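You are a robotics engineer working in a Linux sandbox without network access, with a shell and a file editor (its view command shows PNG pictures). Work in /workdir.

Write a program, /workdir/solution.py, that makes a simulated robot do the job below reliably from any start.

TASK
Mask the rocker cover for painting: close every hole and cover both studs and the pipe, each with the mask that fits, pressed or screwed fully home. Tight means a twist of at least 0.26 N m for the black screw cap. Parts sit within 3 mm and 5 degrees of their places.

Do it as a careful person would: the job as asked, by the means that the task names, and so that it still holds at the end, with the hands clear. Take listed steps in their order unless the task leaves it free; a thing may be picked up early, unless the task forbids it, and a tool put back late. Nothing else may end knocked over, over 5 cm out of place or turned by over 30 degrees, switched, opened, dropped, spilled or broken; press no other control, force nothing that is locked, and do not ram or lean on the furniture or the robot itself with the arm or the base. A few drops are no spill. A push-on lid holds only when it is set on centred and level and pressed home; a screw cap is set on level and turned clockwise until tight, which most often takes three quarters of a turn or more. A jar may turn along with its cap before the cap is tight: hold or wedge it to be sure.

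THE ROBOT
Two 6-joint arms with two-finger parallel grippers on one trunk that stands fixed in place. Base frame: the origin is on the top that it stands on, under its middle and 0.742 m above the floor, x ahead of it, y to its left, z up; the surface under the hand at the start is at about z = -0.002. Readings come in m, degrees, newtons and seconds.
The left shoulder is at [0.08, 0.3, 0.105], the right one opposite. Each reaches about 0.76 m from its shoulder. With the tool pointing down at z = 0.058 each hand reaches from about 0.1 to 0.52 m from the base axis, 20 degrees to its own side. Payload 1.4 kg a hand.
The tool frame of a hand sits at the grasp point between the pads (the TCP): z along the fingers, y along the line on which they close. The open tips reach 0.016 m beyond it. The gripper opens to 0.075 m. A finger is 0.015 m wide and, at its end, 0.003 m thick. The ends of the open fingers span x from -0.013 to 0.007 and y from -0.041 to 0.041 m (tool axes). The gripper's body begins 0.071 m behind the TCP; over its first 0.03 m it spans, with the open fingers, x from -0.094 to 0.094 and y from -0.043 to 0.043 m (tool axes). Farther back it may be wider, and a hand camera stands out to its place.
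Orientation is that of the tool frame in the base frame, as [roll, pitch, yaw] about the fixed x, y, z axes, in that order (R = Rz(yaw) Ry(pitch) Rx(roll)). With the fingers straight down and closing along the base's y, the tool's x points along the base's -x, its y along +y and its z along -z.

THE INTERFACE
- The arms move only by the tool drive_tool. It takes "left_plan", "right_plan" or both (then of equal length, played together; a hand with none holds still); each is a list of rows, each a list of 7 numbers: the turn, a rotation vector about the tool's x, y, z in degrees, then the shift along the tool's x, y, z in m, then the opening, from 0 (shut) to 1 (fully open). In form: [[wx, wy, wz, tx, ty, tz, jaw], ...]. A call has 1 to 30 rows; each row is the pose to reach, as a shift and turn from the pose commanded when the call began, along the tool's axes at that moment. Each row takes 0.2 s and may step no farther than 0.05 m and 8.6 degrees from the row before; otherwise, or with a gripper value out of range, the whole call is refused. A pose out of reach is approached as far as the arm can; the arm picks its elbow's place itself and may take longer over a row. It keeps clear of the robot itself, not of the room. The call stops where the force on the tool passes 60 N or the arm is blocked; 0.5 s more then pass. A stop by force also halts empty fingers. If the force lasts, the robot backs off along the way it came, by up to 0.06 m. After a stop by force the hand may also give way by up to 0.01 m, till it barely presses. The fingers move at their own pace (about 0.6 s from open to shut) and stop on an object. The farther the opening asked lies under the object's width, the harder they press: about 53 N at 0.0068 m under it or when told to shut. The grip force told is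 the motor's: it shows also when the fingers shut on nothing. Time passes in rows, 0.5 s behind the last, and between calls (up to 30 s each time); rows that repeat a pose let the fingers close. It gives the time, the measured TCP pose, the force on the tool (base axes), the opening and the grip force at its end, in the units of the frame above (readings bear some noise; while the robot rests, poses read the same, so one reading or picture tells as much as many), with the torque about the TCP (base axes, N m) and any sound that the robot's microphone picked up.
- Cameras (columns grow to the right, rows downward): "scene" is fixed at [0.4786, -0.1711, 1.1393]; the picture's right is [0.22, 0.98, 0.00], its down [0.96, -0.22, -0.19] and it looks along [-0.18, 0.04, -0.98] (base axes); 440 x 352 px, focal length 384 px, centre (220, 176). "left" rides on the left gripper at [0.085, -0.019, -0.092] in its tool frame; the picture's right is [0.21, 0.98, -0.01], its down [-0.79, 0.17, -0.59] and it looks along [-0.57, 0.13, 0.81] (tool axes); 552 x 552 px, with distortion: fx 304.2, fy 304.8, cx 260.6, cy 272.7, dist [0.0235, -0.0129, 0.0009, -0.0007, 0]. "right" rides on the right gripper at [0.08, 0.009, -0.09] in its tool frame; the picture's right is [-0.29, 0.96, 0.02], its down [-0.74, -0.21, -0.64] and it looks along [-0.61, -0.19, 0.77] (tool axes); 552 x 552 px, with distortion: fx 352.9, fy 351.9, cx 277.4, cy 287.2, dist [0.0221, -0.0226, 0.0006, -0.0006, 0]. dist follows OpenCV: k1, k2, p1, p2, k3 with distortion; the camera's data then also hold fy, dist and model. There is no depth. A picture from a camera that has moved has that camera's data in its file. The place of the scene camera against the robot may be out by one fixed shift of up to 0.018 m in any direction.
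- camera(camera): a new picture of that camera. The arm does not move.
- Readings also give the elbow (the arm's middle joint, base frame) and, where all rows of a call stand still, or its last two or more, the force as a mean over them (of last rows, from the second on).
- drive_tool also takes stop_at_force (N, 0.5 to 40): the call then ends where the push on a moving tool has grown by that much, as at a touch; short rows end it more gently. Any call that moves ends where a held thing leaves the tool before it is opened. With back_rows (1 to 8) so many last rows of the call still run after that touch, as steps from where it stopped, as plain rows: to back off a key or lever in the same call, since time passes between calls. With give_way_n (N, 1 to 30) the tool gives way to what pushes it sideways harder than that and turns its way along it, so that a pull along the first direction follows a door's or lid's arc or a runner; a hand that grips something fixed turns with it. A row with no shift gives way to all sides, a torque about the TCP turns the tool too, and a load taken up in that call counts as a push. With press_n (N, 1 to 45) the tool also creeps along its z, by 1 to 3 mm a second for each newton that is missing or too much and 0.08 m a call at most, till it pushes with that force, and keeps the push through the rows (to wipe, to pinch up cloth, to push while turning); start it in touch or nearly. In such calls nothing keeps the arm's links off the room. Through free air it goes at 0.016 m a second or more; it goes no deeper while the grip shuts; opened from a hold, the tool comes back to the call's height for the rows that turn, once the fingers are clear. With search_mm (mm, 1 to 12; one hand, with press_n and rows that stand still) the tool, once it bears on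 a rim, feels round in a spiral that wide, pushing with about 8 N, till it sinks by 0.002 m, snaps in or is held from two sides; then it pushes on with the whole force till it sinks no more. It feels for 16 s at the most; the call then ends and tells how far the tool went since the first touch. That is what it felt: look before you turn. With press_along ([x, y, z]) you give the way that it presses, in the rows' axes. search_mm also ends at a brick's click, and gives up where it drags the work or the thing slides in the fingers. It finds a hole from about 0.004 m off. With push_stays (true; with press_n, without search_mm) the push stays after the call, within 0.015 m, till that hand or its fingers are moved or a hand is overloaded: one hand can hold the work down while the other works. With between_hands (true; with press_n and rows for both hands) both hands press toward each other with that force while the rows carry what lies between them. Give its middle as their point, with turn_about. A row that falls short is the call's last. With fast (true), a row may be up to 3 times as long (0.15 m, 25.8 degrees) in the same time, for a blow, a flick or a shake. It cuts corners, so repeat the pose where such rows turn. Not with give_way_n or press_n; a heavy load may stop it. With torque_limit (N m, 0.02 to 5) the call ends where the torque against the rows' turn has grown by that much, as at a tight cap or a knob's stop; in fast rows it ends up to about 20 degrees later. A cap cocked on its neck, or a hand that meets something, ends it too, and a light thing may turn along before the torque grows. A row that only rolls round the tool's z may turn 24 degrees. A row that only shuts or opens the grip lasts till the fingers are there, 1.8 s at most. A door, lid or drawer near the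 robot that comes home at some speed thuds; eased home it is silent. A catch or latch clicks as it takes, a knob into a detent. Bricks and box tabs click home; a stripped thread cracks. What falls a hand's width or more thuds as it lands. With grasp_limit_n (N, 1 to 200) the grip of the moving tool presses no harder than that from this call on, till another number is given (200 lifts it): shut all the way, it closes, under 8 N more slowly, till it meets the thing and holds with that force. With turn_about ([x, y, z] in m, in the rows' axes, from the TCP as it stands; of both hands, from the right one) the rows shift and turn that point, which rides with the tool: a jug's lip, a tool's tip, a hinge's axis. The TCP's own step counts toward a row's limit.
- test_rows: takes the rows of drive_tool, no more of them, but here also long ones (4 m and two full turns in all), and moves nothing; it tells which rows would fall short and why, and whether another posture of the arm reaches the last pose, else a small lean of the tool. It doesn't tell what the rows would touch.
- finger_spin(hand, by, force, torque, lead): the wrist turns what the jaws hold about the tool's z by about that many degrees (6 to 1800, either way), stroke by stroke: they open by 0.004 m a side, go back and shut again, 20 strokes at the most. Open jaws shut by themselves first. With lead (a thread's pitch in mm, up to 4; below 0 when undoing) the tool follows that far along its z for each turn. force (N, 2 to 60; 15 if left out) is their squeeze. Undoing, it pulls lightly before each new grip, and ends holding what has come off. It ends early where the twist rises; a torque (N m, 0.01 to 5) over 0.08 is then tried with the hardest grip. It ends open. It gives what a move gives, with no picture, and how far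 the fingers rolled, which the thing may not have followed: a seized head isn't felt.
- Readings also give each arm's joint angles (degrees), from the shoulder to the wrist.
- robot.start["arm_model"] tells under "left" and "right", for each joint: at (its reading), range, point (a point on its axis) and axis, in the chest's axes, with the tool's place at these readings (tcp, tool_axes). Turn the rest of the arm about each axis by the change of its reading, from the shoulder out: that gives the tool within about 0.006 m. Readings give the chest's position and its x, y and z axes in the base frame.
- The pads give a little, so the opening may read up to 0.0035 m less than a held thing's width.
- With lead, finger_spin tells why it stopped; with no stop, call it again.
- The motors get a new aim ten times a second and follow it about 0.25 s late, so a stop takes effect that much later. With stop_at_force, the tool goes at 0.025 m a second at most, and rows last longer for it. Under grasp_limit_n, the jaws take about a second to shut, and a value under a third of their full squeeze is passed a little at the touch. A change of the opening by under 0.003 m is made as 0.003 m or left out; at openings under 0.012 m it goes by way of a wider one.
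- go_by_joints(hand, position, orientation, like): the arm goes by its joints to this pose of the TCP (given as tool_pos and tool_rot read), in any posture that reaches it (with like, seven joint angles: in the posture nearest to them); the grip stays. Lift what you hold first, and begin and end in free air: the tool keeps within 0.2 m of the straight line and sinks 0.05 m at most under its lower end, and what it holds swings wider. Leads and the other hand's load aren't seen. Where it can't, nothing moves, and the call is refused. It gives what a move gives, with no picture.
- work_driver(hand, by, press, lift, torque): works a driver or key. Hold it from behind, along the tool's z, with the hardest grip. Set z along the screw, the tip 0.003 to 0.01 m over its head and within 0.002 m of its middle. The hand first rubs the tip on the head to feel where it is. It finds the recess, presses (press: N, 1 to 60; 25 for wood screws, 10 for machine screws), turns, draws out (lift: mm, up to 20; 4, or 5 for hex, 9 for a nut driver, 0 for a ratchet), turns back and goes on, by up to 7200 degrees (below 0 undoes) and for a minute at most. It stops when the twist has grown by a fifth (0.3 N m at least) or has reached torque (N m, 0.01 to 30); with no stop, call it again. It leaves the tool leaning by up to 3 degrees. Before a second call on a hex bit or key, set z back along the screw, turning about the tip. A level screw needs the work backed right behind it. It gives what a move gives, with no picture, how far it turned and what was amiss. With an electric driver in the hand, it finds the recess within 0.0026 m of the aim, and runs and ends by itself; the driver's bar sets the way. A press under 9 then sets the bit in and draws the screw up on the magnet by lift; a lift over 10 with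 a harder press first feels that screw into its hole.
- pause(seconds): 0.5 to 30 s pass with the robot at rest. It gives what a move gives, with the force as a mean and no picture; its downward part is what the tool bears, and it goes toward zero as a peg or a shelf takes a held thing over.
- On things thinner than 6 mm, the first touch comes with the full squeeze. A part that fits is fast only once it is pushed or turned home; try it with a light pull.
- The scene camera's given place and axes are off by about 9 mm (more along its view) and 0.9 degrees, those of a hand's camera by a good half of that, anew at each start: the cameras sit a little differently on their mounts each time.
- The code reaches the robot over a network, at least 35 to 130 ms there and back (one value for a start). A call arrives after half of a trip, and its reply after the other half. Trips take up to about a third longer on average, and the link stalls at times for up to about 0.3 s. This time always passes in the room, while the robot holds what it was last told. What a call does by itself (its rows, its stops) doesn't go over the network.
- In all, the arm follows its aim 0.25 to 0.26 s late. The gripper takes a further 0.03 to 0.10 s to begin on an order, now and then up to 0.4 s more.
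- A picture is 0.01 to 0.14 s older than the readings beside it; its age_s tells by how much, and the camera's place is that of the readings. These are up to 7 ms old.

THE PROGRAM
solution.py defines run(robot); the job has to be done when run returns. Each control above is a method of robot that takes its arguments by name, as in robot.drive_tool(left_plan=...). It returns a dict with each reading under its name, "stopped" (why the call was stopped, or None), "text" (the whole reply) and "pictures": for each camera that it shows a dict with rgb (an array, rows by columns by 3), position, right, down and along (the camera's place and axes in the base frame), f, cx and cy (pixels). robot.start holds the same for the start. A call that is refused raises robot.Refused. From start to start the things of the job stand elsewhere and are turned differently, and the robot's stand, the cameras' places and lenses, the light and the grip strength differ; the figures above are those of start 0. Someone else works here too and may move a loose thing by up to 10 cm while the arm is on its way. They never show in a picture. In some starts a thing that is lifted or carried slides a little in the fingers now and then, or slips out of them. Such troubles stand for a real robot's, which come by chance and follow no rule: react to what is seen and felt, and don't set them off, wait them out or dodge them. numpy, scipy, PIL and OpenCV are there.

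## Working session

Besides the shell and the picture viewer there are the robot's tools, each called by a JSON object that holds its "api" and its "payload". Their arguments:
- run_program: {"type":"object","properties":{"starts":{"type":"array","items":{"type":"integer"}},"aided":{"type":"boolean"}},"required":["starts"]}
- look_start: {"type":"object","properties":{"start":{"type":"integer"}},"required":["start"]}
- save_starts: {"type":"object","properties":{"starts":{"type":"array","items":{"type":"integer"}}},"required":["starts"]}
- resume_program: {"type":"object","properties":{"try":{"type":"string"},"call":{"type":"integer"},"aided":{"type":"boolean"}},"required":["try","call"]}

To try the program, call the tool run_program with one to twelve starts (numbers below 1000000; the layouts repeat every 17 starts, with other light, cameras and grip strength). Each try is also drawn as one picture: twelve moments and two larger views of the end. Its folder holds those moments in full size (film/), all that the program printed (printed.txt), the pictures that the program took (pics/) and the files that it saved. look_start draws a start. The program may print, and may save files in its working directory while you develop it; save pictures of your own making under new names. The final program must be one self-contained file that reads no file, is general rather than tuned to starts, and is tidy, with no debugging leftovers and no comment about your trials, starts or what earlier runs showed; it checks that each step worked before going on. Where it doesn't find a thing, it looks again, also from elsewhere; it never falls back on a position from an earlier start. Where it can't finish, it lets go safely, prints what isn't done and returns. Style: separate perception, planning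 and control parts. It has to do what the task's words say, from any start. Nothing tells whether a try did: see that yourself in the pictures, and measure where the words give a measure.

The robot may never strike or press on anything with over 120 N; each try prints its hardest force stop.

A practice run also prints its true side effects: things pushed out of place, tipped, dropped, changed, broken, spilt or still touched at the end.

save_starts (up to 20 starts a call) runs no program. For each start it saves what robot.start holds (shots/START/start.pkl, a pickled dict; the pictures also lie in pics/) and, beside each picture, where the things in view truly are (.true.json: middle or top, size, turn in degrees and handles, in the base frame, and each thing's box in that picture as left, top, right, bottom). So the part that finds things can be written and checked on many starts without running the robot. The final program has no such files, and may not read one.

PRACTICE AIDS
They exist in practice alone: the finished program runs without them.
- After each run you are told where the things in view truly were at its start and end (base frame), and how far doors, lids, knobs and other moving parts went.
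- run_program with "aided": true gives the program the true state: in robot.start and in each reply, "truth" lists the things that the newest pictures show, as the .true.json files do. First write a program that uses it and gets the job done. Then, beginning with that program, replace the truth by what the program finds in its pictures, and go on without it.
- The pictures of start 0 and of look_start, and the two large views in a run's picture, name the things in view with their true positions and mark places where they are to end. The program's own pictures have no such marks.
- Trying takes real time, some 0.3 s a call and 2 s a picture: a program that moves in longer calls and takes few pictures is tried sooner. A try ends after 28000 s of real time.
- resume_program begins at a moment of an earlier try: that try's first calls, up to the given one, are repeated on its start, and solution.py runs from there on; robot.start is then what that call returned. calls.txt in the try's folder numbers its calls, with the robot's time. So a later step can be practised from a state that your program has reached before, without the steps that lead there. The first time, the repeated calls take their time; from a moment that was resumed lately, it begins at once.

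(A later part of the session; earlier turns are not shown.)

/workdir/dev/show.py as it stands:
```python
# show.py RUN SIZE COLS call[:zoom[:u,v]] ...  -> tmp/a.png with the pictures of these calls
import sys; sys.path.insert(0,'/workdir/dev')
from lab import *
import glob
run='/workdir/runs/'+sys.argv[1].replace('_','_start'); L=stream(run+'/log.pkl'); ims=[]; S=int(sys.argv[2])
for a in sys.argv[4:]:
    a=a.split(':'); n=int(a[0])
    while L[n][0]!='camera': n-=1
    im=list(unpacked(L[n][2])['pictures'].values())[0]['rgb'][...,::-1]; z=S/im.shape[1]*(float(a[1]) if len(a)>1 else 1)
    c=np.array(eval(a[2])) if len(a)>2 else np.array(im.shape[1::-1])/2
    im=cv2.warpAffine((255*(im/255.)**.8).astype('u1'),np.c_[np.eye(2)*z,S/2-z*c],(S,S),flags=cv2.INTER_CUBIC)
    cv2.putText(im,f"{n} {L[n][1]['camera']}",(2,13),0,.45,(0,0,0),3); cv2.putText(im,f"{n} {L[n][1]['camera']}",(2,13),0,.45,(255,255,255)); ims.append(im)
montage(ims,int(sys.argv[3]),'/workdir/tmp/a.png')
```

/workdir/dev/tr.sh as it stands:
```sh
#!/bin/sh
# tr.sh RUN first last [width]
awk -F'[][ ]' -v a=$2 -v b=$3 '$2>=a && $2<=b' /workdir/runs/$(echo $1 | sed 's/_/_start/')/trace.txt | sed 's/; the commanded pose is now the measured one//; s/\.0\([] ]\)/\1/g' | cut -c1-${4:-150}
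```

```bash
cd /workdir && cat src/27_bench.py; sed -n 1,175p src/25_masks.py
```

```text
# ======================================================================================
# Perception: what is where on the bench
# ======================================================================================

@dataclass(eq=False)
class Seat:
    kind: Kind
    mouth: np.ndarray
    spin: float = 0.0
    is_taken: bool = False
    is_fast: bool = False
    seen: np.ndarray = None
    failures: int = 0

    @property
    def is_wanted(self):
        """Whether it is empty and not given up."""
        return not self.is_taken and self.failures < 8

    @property
    def height(self):
        """How far above home its mask stood when last seen."""
        return self.seen[2, 3] - self.home[2, 3]

    @property
    def tilt(self):
        return angle_between(self.seen[:3, 2], UP)

    @property
    def home(self):
        return self.mouth @ shift(z=-self.kind.depth) @ turn("z", self.spin)

    @property
    def point(self):
        return self.mouth[:3, 3]

    @property
    def head(self):
        """Middle of what shows of the mask when it is home."""
        return apply(self.home, np.vstack(self.kind.head)).mean(0)


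@dataclass(eq=False)
class Mask:
    """A loose mask, or something of its colour."""
    kind: Kind
    point: np.ndarray
    floor: float
    doubt: float
    oddness: float
    pose: np.ndarray = None
    patches: list = field(default_factory=list)
    failures: int = 0

    def set_pose(self, pose):
        self.pose, self.point, self.doubt = pose, (pose @ shift(*self.kind.middle))[:3, 3], 1 * MM

    @property
    def settled(self):
        """Its pose without the error in height that has it float or sink into its floor."""
        parts = self.kind.points, np.vstack(self.kind.head)
        gaps = [self.floor - apply(self.pose, points)[:, 2].min() for points in parts]
        return shift(z=np.clip(min(gaps, key=abs), -4 * MM, 4 * MM)) @ self.pose

    @property
    def block(self):
        if self.pose is None:
            return column(self.point, 0.8 * self.kind.radius + self.doubt / 2, self.floor + self.kind.height)
        points = apply(self.pose, self.kind.points)
        return column(self.point, norm((points - self.point)[:, :2]).max(), points[:, 2].max())


# Bounds of the oddness of what may be a mask; below zero it is known to be there.
LIKELY, LOOKALIKE, UNLIKELY = 1.0, 1.5, 3.0


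class Bench:
    """The cover with its seats, the boards and the loose masks."""

    CELL = 2.5 * MM
    GRID = np.stack(np.meshgrid(np.arange(-0.1, 0.78, CELL), np.arange(-0.85, 0.85, CELL), 12 * MM), -1)[:, :, 0]

    def __init__(self, cover, scale, bases):
        self.cover, self.scale = cover, scale
        self.kinds = [kind.scaled(scale) for kind in KINDS]
        self.seats = [Seat(kind, self.on_cover(*mouth)) for kind, mouths in zip(self.kinds, SEATS) for mouth in mouths]
        self.stand = stand_blocks(bases)
        self.boards, self.masks = [], []

    def kinds_in(self, colour):
        """The kinds of this colour, smallest first."""
        return sorted((kind for kind in self.kinds if kind.colour == colour), key=lambda kind: kind.area)

    def open_seats(self, kind, without=()):
        """The empty seats of a kind on which no other mask lies."""
        strays = [mask for mask in self.masks
                  if mask.pose is not None and mask.oddness < LIKELY and mask not in without]
        return [seat for seat in self.seats if seat.kind is kind and seat.is_wanted
                and all(norm((mask.point - seat.point)[:2]) > 20 * MM for mask in strays)]

    def is_fitted(self, mask):
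        """Whether what was taken for a loose mask is one that sits in its seat."""
        return any(norm(mask.point - apply(seat.home, seat.kind.middle[None])[0]) < 12 * MM
                   for seat in self.seats if seat.is_taken and seat.kind.colour == mask.kind.colour)

    def unseat(self, seat):
        """From now on, count the mask in this seat as a loose one."""
        seat.is_taken = seat.is_fast = False
        mask = Mask(seat.kind, seat.head, apply(seat.seen, np.vstack(seat.kind.head))[:, 2].min(), 0.0, -0.5)
        mask.set_pose(seat.seen)
        self.masks.append(mask)

    def on_cover(self, x=0, y=0, z=0):
        return self.cover @ shift(*np.array([x, y, z]) * MM * self.scale)

    def sized_block(self, pose, *sizes):
        return block(pose, *np.array(sizes) * MM * self.scale)

    @property
    def surfaces(self):
        """Blocks on which a mask can rest."""
        return ([self.sized_block(self.cover, 221, 102, 7), self.sized_block(self.cover, 184, 78, 53, 15)]
                + [self.sized_block(pose, 76, 86, 22) for pose, _ in self.boards] + self.stand[:2])

    def blocks(self, without=()):
        """All obstacles but the arms and the given masks and seats."""
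        blocks = self.surfaces + self.stand[2:] + [self.sized_block(self.cover, 197, 93, 16)]
        blocks += [self.sized_block(self.on_cover(x, y), 30, 18, 22) for x in (-176, 176) for y in (-83, 83)]
        for seat in self.seats:
            if seat not in without:
                radius = norm(seat.kind.points[:, :2]).max()
                top = seat.home[2, 3] + seat.kind.height + 2 * MM if seat.is_taken else seat.point[2]
                blocks.append(column(seat.point, radius + 1 * MM, top))
        return blocks + [mask.block for mask in self.masks if mask not in without and mask.oddness < LIKELY]

    def floor_under(self, point, margin=0.0):
        return top_under(self.surfaces, point, margin)

    def cover_grey(self, view):
        """Colour values of the cover's top in this view, or None if too little of it shows."""
        spots = MM * self.scale * np.array(list(itertools.product(range(-165, 166, 10), range(-55, 56, 10), [52])))
        pixels = view.project(apply(self.cover, spots))
        pixels = pixels[view.shows(pixels)]
        return np.median(sample(colour_values(view), pixels[None])[0], 0) if len(pixels) > 12 else None

    def note_boards(self, view, rims):
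        holes = BOARD_HOLES * self.scale
        beside = block_distances(self.surfaces[1:2], view.on_level(rims.mean(1), 55 * MM))[0][:, 0]
        rims, used = rims[beside > 10 * MM], set()
        for pose, pairing in match_pattern(view, rims, holes, 4 * MM, 0.06):
            found = set(pairing[pairing >= 0])
            if len(found) >= 3 and holes[pairing >= 0, 3].sum() > 24 * MM and not found & used:
                used |= found
                doubt = norm(pose[:3, 3] - view.eye) / len(found)
                known = [(board, norm((board[0] - pose)[:3, 3])) for board in self.boards]
                if all(doubt < other or gap > 20 * MM + 2 * view.doubt for (_, other), gap in known if gap < 0.13):
                    self.boards = [board for board, gap in known if gap >= 0.13] + [(pose, doubt)]

    def spots(self, view):
        """Each spot that stands out in a mask's colour: the colour, its cells, its contrast, and
        how much of its surround is hidden."""
        pixels = view.project(self.GRID)
        shown = view.shows(pixels) & (unit(view.eye - self.GRID)[..., 2] > 0.4)
        values = sample(colour_values(view), pixels)
        for colour in dict.fromkeys(kind.colour for kind in self.kinds if shown.any()):
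            strength = tint(values, colour, view.grey)
            signal = (4.5 - values[..., 2]) / 2 if colour == "black" else strength
            levels = np.clip(128 + 80 * np.where(shown, signal, np.median(signal[shown])), 0, 255).astype(np.uint8)
            rise = cv2.subtract(levels, cv2.medianBlur(levels, 41)) * (cv2.dilate(strength, disc(11)) > 0)
            marked = (rise > np.maximum(0.4 * cv2.dilate(rise, disc(15)), 8)).astype(np.uint8)
            marked = cv2.morphologyEx(marked, cv2.MORPH_OPEN, disc(9) if colour == "black" else np.ones((2, 2)))
            _, labels, boxes, _ = cv2.connectedComponentsWithStats(marked)
            for label, (x, y, width, height, _) in list(enumerate(boxes))[1:]:
                box = np.s_[max(y - 5, 0):y + height + 5, max(x - 5, 0):x + width + 5]
                spot = labels[box] == label
                ring = np.abs(cv2.distanceTransform((~spot).astype(np.uint8), cv2.DIST_L2, 3) - 3.5) < 1.5
                redness = np.median(values[box][spot, 0]) - view.grey[0]
                if shown[box][ring].any() and (colour != "yellow" or 0.04 < redness < 0.34):
                    contrast = np.percentile(signal[box][spot], 80) - np.percentile(signal[box][ring & shown[box]], 75)
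                    yield colour, self.GRID[box][spot], contrast, 1 - shown[box][ring].mean()

    def lookalikes(self, colour):
        """Places where a hole or a fitting has this colour."""
        if colour == "black":
            patterns = [(self.cover, COVER_HOLES[:6])] + [(pose, BOARD_HOLES) for pose, _ in self.boards]
            return [hole for pose, holes in patterns for hole in apply(pose, holes[:, :3] * self.scale)]
        return [self.on_cover(*brass)[:3, 3] for brass in BRASS if colour == "yellow"]

    def sightings(self, view):
        """The loose masks that a view shows; a spot counts for the colour that is plainest in it."""
        taken = [seat.head for seat in self.seats if seat.is_taken]
        for colour, cells, contrast, hidden in sorted(self.spots(view), key=lambda spot: -len(spot[1]) * spot[2]):
            middle, is_black = cells.mean(0), colour == "black"
            ray = unit(middle - view.eye)
            for floor in sorted({surface[6] for surface in self.surfaces} | {0.0}, reverse=True):
                point = view.eye + ray * (floor + 12 * MM - view.eye[2]) / ray[2]
                if self.floor_under(point, 3 * MM) >= floor:
                    break
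            distance = norm(point - view.eye)
            shrink = distance / norm(middle - view.eye)
            area = len(cells) * -ray[2] * (shrink * self.CELL) ** 2 * (1.3 if is_black else 1.0)
            kind = min(self.kinds_in(colour), key=lambda kind: abs(np.log(area / kind.area)))
            extent = shrink * norm(np.cross(cells - middle, ray)).max() / kind.radius
            oddness = abs(np.log(area / kind.area)) + max(3 - 10 * contrast, 0) + 2 * max(extent - 1.15, 0) + 2 * hidden
            if is_black and not view.reaches(middle + 25 * MM * ray, self.surfaces[:2] + self.stand, 0.0):
                oddness += 1.2
            oddness += LOOKALIKE * view.lines_up(point, self.lookalikes(colour))
            if oddness < UNLIKELY and not view.lines_up(point, taken):
                taken.append(point)
                doubt = view.doubt + (0.006 * distance + 7 * MM * norm(ray[:2])) / -ray[2] + 20 * MM * hidden
                yield Mask(kind, point, floor, doubt, oddness)

    def note_masks(self, view):
        """Bring the list of loose masks up to date."""
        unseen = list(self.masks)
        for new in list(self.sightings(view)):
            alike = [mask for mask in unseen if mask.kind.colour == new.kind.colour]
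            old = min(alike, key=lambda mask: norm(mask.point - new.point), default=None)
            if old is None or norm(old.point - new.point) > 12 * MM + old.doubt + new.doubt:
                self.masks.append(new)
                continue
            unseen.remove(old)
            if new.doubt < old.doubt:
                old.point, old.floor, old.doubt = new.point, new.floor, new.doubt
            if new.oddness < old.oddness and old.pose is None:
                old.kind, old.oddness = new.kind, new.oddness
            fittings = self.lookalikes(old.kind.colour)
            if old.pose is None and any(norm((old.point - place)[:2]) < 14 * MM for place in fittings):
                old.oddness = max(old.oddness, LOOKALIKE)
        for mask in unseen:
            way = view.eye - mask.point
            ring = view.project(mask.point + np.c_[circle(12 * MM + mask.doubt, 8), np.zeros(8)])
            is_plain = norm(way) < 0.4 and unit(way)[2] > 0.6 and view.shows(ring).all()
            if is_plain and mask.oddness >= 0 and view.reaches(mask.point, self.surfaces + self.stand, 5 * MM):
                self.masks.remove(mask)

    def best_rest(self, mask, kinds, patches):
        """Fit, kind and floor by which a mask explains these patches best."""
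        fits = []
        floors = [mask.floor] + [self.floor_under(mask.point, margin) for margin in (-15 * MM, 15 * MM)]
        for floor in dict.fromkeys(floors + [0.0, BOARD_HOLES[0, 2] * self.scale]):
            if floor in floors or all(fit.overlap < 0.88 for fit, _, _ in fits):
                for kind in kinds:
                    guesses = [mask.pose] if mask.pose is not None and kind is mask.kind else []
                    fits += [(fit, kind, floor) for fit in resting_fits(kind, patches, guesses, floor)]
        for fit, kind, floor in fits:
            point = apply(fit.pose, kind.middle[None])[0]
            fit.merit += 0.1 * any(floor == self.floor_under(point, margin) for margin in (-6 * MM, 6 * MM))
        return max(fits, key=lambda entry: entry[0].merit)

    def readings(self, mask, view, kinds):
        """Ways to tell a mask from its surround: as usual, without the dark fixtures, and by other thresholds."""
        def patches(view, shares, least, most):
            for share in shares:
                patch = Patch(view, kinds[-1], mask.point, 10 * MM + mask.doubt, share)
                if least * kinds[0].area < patch.area < most * kinds[-1].area:
                    yield patch

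        yield from patches(view, [None], 0.25, np.inf)
        if mask.kind.colour == "black":
            yield from patches(view.without(block_corners(self.surfaces[:1] + self.stand[:2])), [None], 0.7, 2.4)
        yield from patches(view, [0.15, 0.75, 0.3, 0.6], 0.55, 2.4)

    def refit(self, mask, view):
        """Fit a mask's kind and pose to this view and to the most unlike earlier one; returns the fit."""
        if mask not in self.masks:
            self.masks.append(mask)
        kinds, sight = self.kinds_in(mask.kind.colour), view.eye - mask.point
        earlier = sorted(mask.patches, key=lambda patch: angle_between(patch.view.eye - mask.point, sight))[-1:]
        for patch in earlier:
            patch.slack = 1.5 * MM
        results = []
        for patch in self.readings(mask, view, kinds):
            patch.slack = 0.2 * MM
            if all(patch.differs_from(result[3]) for result in results):
                results.append((*self.best_rest(mask, kinds, earlier + [patch]), patch))
                if results[-1][0].overlap > 0.9:
                    break
        if not results:
            return Fit(None, 0.0, 0.0)
        fit, mask.kind, mask.floor, patch = max(results, key=lambda result: result[0].merit)
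        mask.patches = earlier + [patch]
        mask.set_pose(fit.pose)
        trace("examine", mask.kind, shape_of(mask.kind), fit, mask.patches, mask.floor / MM)  # DEV
        self.masks = [each for each in self.masks
                      if each is mask or norm(each.point - mask.point) > 12 * MM + 0.5 * each.doubt]
        return fit


# ======================================================================================
# Perception: the masks
# ======================================================================================

EDGE_STEP, EDGE_NOISE = 2.0, 1.5  # pixels
EDGE_BIAS = 0.25 * MM
EDGE_WEIGHT = 0.15
BORE = 0.63  # share of a cap's width

# How far a mask may have moved in the fingers, along and about the tool's axes.
GRIPPED = pose_spread(1, 1) * [1.2, 0.7, 1.2, 2, 2.5, 2]
PUSHED = pose_spread(1, 1) * [0.4, 0.4, 4, 1, 1.5, 1]
SLIPPED = pose_spread(1, 1) * [4, 0.7, 4, 2, 6, 2]


def colour_values(view):
    """Redness, yellowness and brightness of each pixel; shade hardly changes the first two."""
    logs = np.log(cv2.GaussianBlur(view.rgb.astype(np.float32), (0, 0), 0.8) + 25)
    return np.dstack([logs[..., 0] - logs[..., 1], logs[..., 1] - logs[..., 2], logs[..., 1]])


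def tint(values, colour, grey):
    """How far colours lie inside (positive) or outside those of a mask; `grey` is the cover's."""
    red, yellow, light = np.moveaxis(values, -1, 0)
    if colour == "yellow":
        return np.minimum(yellow - 0.5 * red - 0.4, 4 * (0.35 - np.abs(red - 0.13)))
    if colour == "warm":
        return red - 0.42
    if colour == "green":
        return np.minimum(0.2 * yellow - red - 0.13, 2 * yellow - 0.1)
    if colour == "blue":
        return np.minimum(-red - yellow - 0.4, -3 * yellow - 0.3)
    warmth = red + yellow - float(grey[0] + grey[1])
    return np.minimum(0.25 - 2 * np.abs(warmth + 0.03), float(grey[2]) - light - 0.3)


def disc(diameter):
    return cv2.getStructuringElement(cv2.MORPH_ELLIPSE, (int(diameter) | 1,) * 2)


def main_blob(marked, weights, gap):
    """The group of marked pixels that weighs most; parts less than `gap` apart belong together."""
    marked = cv2.morphologyEx(marked.astype(np.uint8), cv2.MORPH_OPEN, np.ones((3, 3)))
    labels = cv2.connectedComponents(cv2.dilate(marked, disc(gap)))[1] * marked
    return labels == 1 + np.bincount(labels.ravel(), weights.ravel(), 2)[1:].argmax()


def ramp(values, middle, width):
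    return np.clip(0.5 + (values - middle) / width, 0, 1)


class Shape:
    """Convex solids as a camera sees them. The `unsure` ones may be hidden in a hole."""

    def __init__(self, solids, unsure=(), lines=()):
        self.solids, self.unsure = list(solids), list(unsure)
        self.planes, segments = [], [np.stack([line, np.roll(line, 1, 0)], 1) for line in lines]
        for solid in self.solids:
            hull = ConvexHull(solid)
            normals = hull.equations[:, :3]
            self.planes.append(np.unique(hull.equations.round(6), axis=0))
            is_sharp = angle_between(normals[:, None], normals[hull.neighbors]) > 25 * DEG
            face, corner = np.nonzero(is_sharp & (hull.neighbors > np.arange(len(normals))[:, None]))
            segments.append(solid[hull.simplices[face[:, None], (corner[:, None] + [1, 2]) % 3]])
        self.creases = np.vstack(segments)

    def is_visible(self, points, eye):
        visible = np.ones(len(points), bool)
        for planes in self.planes:
            outside, slope = points @ planes[:, :3].T + planes[:, 3] + 0.1 * MM, (eye - points) @ planes[:, :3].T
            crossing = -outside / (slope + 1e-12)
            visible &= np.where(slope < 0, crossing, 0).max(1) > np.where(slope < 0, 1, crossing).min(1)
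        return visible

    def edges(self, view, pose):
        """Points on the visible edges, their pixels and normals, and which are on the outline."""
        hulls, segments = [], []
        for solid in self.solids + self.unsure:
            pixels = view.project(apply(pose, solid))
            order = cv2.convexHull(pixels.astype(np.float32), returnPoints=False)[:, 0]
            hulls.append((pixels[order], unit(pixels[np.roll(order, -1)] - pixels[order])[:, ::-1] * [1, -1]))
            segments.append(solid[np.c_[order, np.roll(order, -1)]])
        segments[len(self.solids):] = [self.creases]
        owners = np.repeat([*range(len(self.solids)), -1], [len(group) for group in segments])
        segments = np.vstack(segments)
        spans = np.diff(view.project(apply(pose, segments)), axis=1)[:, 0]
        run = np.r_[0, np.cumsum(norm(spans) + 1e-6)]
        places = np.arange(0, run[-1] - 0.1, max(EDGE_STEP, run[-1] / 1500))
        index, share = np.divmod(np.interp(places, run, np.arange(len(run))), 1)
        index = index.astype(int)
        points = segments[index, 0] + share[:, None] * (segments[index, 1] - segments[index, 0])
        pixels, normals = view.project(apply(pose, points)), unit(spans[index])[:, ::-1] * [1, -1]
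        owners = owners[index]
        beyond = np.array([((pixels[:, None] - corners) * sides).sum(2).max(1) for corners, sides in hulls])
        is_own = owners == np.arange(len(hulls))[:, None]
        is_outer = (is_own | (beyond > 1)).all(0) & (owners >= 0)
        is_inner = (beyond < -1).any(0) & (is_own | (np.abs(beyond) > 0.5)).all(0)
        is_inner[is_inner] = self.is_visible(points[is_inner], apply(inverse(pose), view.eye[None]))
        return [values[is_outer | is_inner] for values in (points, pixels, normals, is_outer)]


class Patch:
    """What one view shows of a mask that lies within `reach` of a point.

    Its likeness is 1 where the mask's colour shows, and 0.5 where shade or sheen may hide it."""

    def __init__(self, view, kind, point, reach, share=None):
        """`share` fixes the threshold between surround and mask; without it, it adapts to the mask's border."""
        self.view, self.slack = view, view.slack
        self.pixel_size = norm(point - view.eye) / view.focal[0]
        self.colours = cv2.GaussianBlur(np.sqrt(view.rgb + np.float32(10)), (0, 0), 0.7)
        shown, away = view.hidden == 0, view.distances_from(point)
        near, weights = shown & (away < 1.2 * kind.radius + reach), np.exp(-(away / (kind.radius + reach)) ** 2)
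        strength, inner = self.strengths(kind, near, weights, bool(share))
        outer = np.median(strength[near]) if near.any() else 0.0
        contrast = inner - outer
        least = 0.0 if kind.colour == "yellow" else -0.3 * inner
        level = max(outer + (0.3 if kind.colour == "warm" else 0.45) * contrast, least)
        if share:
            level, contrast = outer + share * contrast, 2 * min(share, 1 - share) * contrast
            outer = level - contrast / 2
        self.blob = main_blob(near & (strength > level), weights, 4.5 * MM / self.pixel_size)
        for _ in range(0 if share else 3):
            gap = cv2.distanceTransform((~self.blob).astype(np.uint8), cv2.DIST_L2, 3)
            around = shown & (gap > 3) & (gap < 12) & (strength < level)
            if around.any():
                outer = np.percentile(strength[around], 70)
                contrast = np.percentile(strength[self.blob], 80) - outer
                level = outer + min(0.4 * contrast, 0.6 * (np.median(strength[self.blob]) - outer))
                self.blob = main_blob(near & (strength > level), weights, 4.5 * MM / self.pixel_size)
        self.parts = cv2.connectedComponents(self.blob.astype(np.uint8))[1]
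        contrast = max(contrast, 0.05)
        is_plain = ramp(strength, level, 0.5 * contrast)
        is_faint = ramp(strength, max(outer + 0.15 * contrast, min(level, 0.0)), 0.15 * contrast)
        is_dark = 1 - ramp(self.colours.max(2), 7.0, 1.0)
        self.likeness = np.maximum(is_plain, 0.5 * np.maximum(is_faint, is_dark)).astype(np.float32)

    def strengths(self, kind, near, weights, by_darkness):
        """How strongly each pixel has the mask's colour, and how strongly the mask's core has it."""
        values = colour_values(self.view)
        strength = tint(values, kind.colour, self.view.grey)
        if by_darkness and kind.colour == "black":
            strength = np.minimum(strength, 0.05) - 0.8 * values[..., 2]
        count = 1 + int(0.2 * kind.area / self.pixel_size ** 2)
        core = np.argsort(np.where(near, -strength * weights, np.inf), axis=None)[:count]
        if kind.colour != "black":
            hue = unit(np.median(values.reshape(-1, 3)[core, :2], 0))
            off_hue = np.maximum(np.abs(values[..., :2] @ [-hue[1], hue[0]]) - 0.15, 0)
            strength -= 1.5 * off_hue * np.clip(2 * strength, 0, 1)
            strength = np.maximum(strength, float(tint(np.zeros(3), kind.colour, self.view.grey)) - 0.15)
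        return strength, strength.ravel()[core].mean()

    @property
    def area(self):
        return self.blob.sum() * self.pixel_size ** 2

    def differs_from(self, other):
        return np.sum(self.blob ^ other.blob) > 0.15 * np.sum(self.blob | other.blob)

    def profiles(self, pixels, normals, reach):
        """Steps along the normals, and at each the change of colour and the fall in likeness."""
        steps = np.arange(-reach - 2, reach + 2.1, 0.5)
        lines = pixels[:, None] + normals[:, None] * steps[:, None]
        colours, likeness = sample(self.colours, lines), np.clip(sample(self.likeness, lines), 0, 1)
        shown = self.view.shows(lines)
        counts = shown[:, :-8] & shown[:, 8:] & (np.maximum(likeness[:, :-8], likeness[:, 8:]) > 0.25)
        change, fall = norm(colours[:, 5:-3] - colours[:, 3:-5]), likeness[:, :-8] - likeness[:, 8:]
        return steps[4:-4], change * counts, fall * counts

    def crossings(self, pixels, normals, is_outer, reach):
        """Where the mask's edges cross these normals, and how sure each crossing is."""
        steps, change, fall = self.profiles(pixels, normals, reach)
        outer = np.clip(fall / 0.45, 0, 1) ** 2 * (1 - 0.5 * (steps / reach) ** 2)
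        inner = (np.abs(fall) < 0.7) * np.exp(-0.5 * (steps / min(reach / 2, 2.5)) ** 2)
        merit = change * np.where(is_outer[:, None], outer, inner)
```

```bash
cd /workdir && python dev/show.py 035_165 400 4 714 720 723 734 741 745 748 781; sh dev/tr.sh 035_165 848 1200 120 | grep -v "test row\|no free way" | tail -32;  sh dev/tr.sh 035_182 700 1200 120 | grep -v "test row\|no free way\|held\|press\|entry" | tail -50
```

```text
[877 t1209] examine #111 yellow [290.8 -18.6 8.4] tilt 100 ov 0.80/1.37 0
[877 t1209] SETBACK yellow bung no way to grip it ['pick']
[877 t1209] next yellow bung [299.5 -7 35.6] 0.619 1
[880 t1213] examine #112 yellow [291.4 -19 8.8] tilt 99 ov 0.77/1.25 0
[880 t1213] plan left 32.8 2 42.3 0 [-50 11 118 18 12 39]
[883 t1219] examine #113 yellow [292.7 -19 9.5] tilt 100 ov 0.52/0.76 0
[883 t1219] SETBACK yellow bung there is no such mask where it seemed to be ['pick', 'examine']
[884 t1223] next yellow bung [292.7 -19 9.5] 1.78 2
[887 t1224] SETBACK yellow bung there is no such mask where it seemed to be ['pick', 'examine']
[887 t1224] search [0.5 0.2 0]
[890 t1228] search [0.1 0.2 0]
[897 t1242] search [0.2 0.4 0]
[900 t1245] search [0.5 0.4 0]
[903 t1249] search [0.1 0.4 0]
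[916 t1257] search [0.2 0.6 0]
[922 t1267] search [0.5 0.6 0]
[925 t1270] search [0.1 0.6 0]
[931 t1275] seated #114 yellow tilt 1 ov 0.96/1.31 [-0.2 -0.1 -0.4]
[934 t1278] seated #115 blue tilt 4 ov 0.97/1.42 [-0.6 0.9 1.5]
[937 t1280] seated #116 green tilt 1 ov 0.95/1.40 [0.3 -0.1 0.5]
[940 t1282] seated #117 black tilt 1 ov 0.90/1.36 [-0.3 0.2 -1]
[943 t1284] seated #118 blue tilt 1 ov 0.97/1.40 [-0.2 -0.1 0.2]
[946 t1287] seated #119 blue tilt 1 ov 0.95/1.39 [-0.1 -0.1 -1]
[949 t1289] seated #120 green tilt 2 ov 0.93/1.33 [-0.6 -0.5 0.2]
[952 t1292] seated #121 orange tilt 1 ov 0.98/1.51 [-0.3 0.1 0.2]
[955 t1295] seated #122 blue tilt 2 ov 0.98/1.43 [-0.7 0.2 -0]
[958 t1297] seated #123 yellow tilt 1 ov 0.92/1.24 [0.2 -0.1 -1.2]
[961 t1300] seated #124 yellow tilt 2 ov 0.95/1.23 [-0.2 0.5 1.9]
[964 t1303] seated #125 red tilt 1 ov 0.97/1.40 [-0.3 0.3 -0.5]
[969 t1314] PRINT Not done: the yellow bung at x = 0.16, y = -0.40 is not fitted.
[977 t1324] VERDICT 1 t=1314 bla-0.5 blu-0.6 blu-0.6 blu-0.6 blu-0.6 ora-0.3 red-1.4 gre-0.2 gre-0.2 yel-0.4 yel-!? yel-
[980 t1331] sounds [] real 1.84e+03 cpu 109 rss 225
[824 t1096] search [0.1 -0.2 0]
[827 t1101] search [0.1 -0.4 0]
[856 t1109] search [0.2 0 0]
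[859 t1112] next yellow bung [309.2 -22.8 11.8] 0.0461 3
[862 t1115] examine #105 yellow [307.2 -22.5 9.7] tilt 99 ov 0.97/1.55 0
[862 t1115] plan left 33.6 2 49.2 0 [-52 16 110 28 6 38]
[866 t1122] examine #106 yellow [308.4 -23.6 11.4] tilt 99 ov 0.53/0.79 0
[866 t1122] SETBACK yellow bung there is no such mask where it seemed to be ['pick', 'examine']
[867 t1126] search [0.5 0 0]
[870 t1129] next yellow bung [317.7 -12.4 35.5] 0.348 1
[873 t1132] examine #107 yellow [306.6 -22 8.7] tilt 100 ov 0.75/1.35 0
[873 t1132] plan left 37 2 42.2 0 [-51 13 115 22 8 39]
[876 t1138] examine #108 yellow [307.4 -22 11.2] tilt 101 ov 0.44/0.69 0
[876 t1138] SETBACK yellow bung there is no such mask where it seemed to be ['pick', 'examine']
[877 t1141] search [0.2 -0.6 0]
[880 t1145] next yellow bung [307.4 -22 11.2] 1.68 2
[883 t1148] examine #109 yellow [309 -30.1 8.9] tilt 75 ov 0.54/0.74 0
[883 t1148] SETBACK yellow bung there is no such mask where it seemed to be ['pick', 'examine']
[883 t1148] search [0.5 -0.6 0]
[886 t1152] search [0.1 -0.6 0]
[889 t1155] search [0.2 0.2 0]
[892 t1160] search [0.5 0.2 0]
[895 t1162] search [0.1 0.2 0]
[899 t1169] next yellow bung [287.8 -0.6 35.5] 2.66 1
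[904 t1176] examine #110 yellow [309.8 -23.1 6.2] tilt 101 ov 0.95/1.32 0
[904 t1176] plan left 35.6 2 42.2 0 [-51 13 115 21 8 38]
[907 t1182] examine #111 yellow [307.7 -23.2 10.9] tilt 102 ov 0.62/0.83 0
[907 t1182] SETBACK yellow bung there is no such mask where it seemed to be ['pick', 'examine']
[907 t1182] search [0.2 0.4 0]
[910 t1190] search [0.5 0.4 0]
[913 t1193] search [0.1 0.4 0]
[918 t1203] lag [1.9 2.1 -2.1 -2 1 4.2] [4.8 -12.3 -2.7]
[920 t1204] search [0.2 0.6 0]
[926 t1214] search [0.5 0.6 0]
[929 t1217] search [0.1 0.6 0]
[935 t1222] seated #112 yellow tilt 2 ov 0.92/1.30 [0.3 -0.4 0.1]
[938 t1225] seated #113 blue tilt 4 ov 0.98/1.36 [-1 0.9 1.7]
[941 t1227] seated #114 green tilt 1 ov 0.98/1.39 [0.2 0 1.3]
[944 t1230] seated #115 black tilt 1 ov 0.91/1.38 [-0 0 -0.2]
[947 t1232] seated #116 blue tilt 1 ov 0.98/1.44 [-0.4 0.2 -0.9]
[950 t1234] seated #117 blue tilt 1 ov 0.98/1.40 [-0.4 0 0.2]
[953 t1236] seated #118 green tilt 3 ov 0.92/1.28 [-0.8 -0.6 0.3]
[956 t1238] seated #119 orange tilt 1 ov 0.99/1.42 [-0.2 0.1 -0.1]
[959 t1241] seated #120 blue tilt 1 ov 0.97/1.40 [-0.2 -0.2 -0.4]
[962 t1243] seated #121 yellow tilt 1 ov 0.92/1.26 [-0.2 -0.2 -1.5]
[965 t1246] seated #122 yellow tilt 2 ov 0.96/1.24 [0.1 0.5 -0.7]
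[968 t1248] seated #123 red tilt 1 ov 0.98/1.40 [-0.1 0.5 -0.1]
[973 t1258] PRINT Not done: the yellow bung at x = 0.18, y = -0.41 is not fitted.
[983 t1274] VERDICT 1 t=1258 bla-0.3 blu-0.4 blu-0.4 blu-0.4 blu-0.4 ora-0.1 red-1.2 gre-0 gre-0 yel-0.3 yel-!? yel-0.3 
[987 t1281] sounds [] real 1.82e+03 cpu 96.3 rss 219
```

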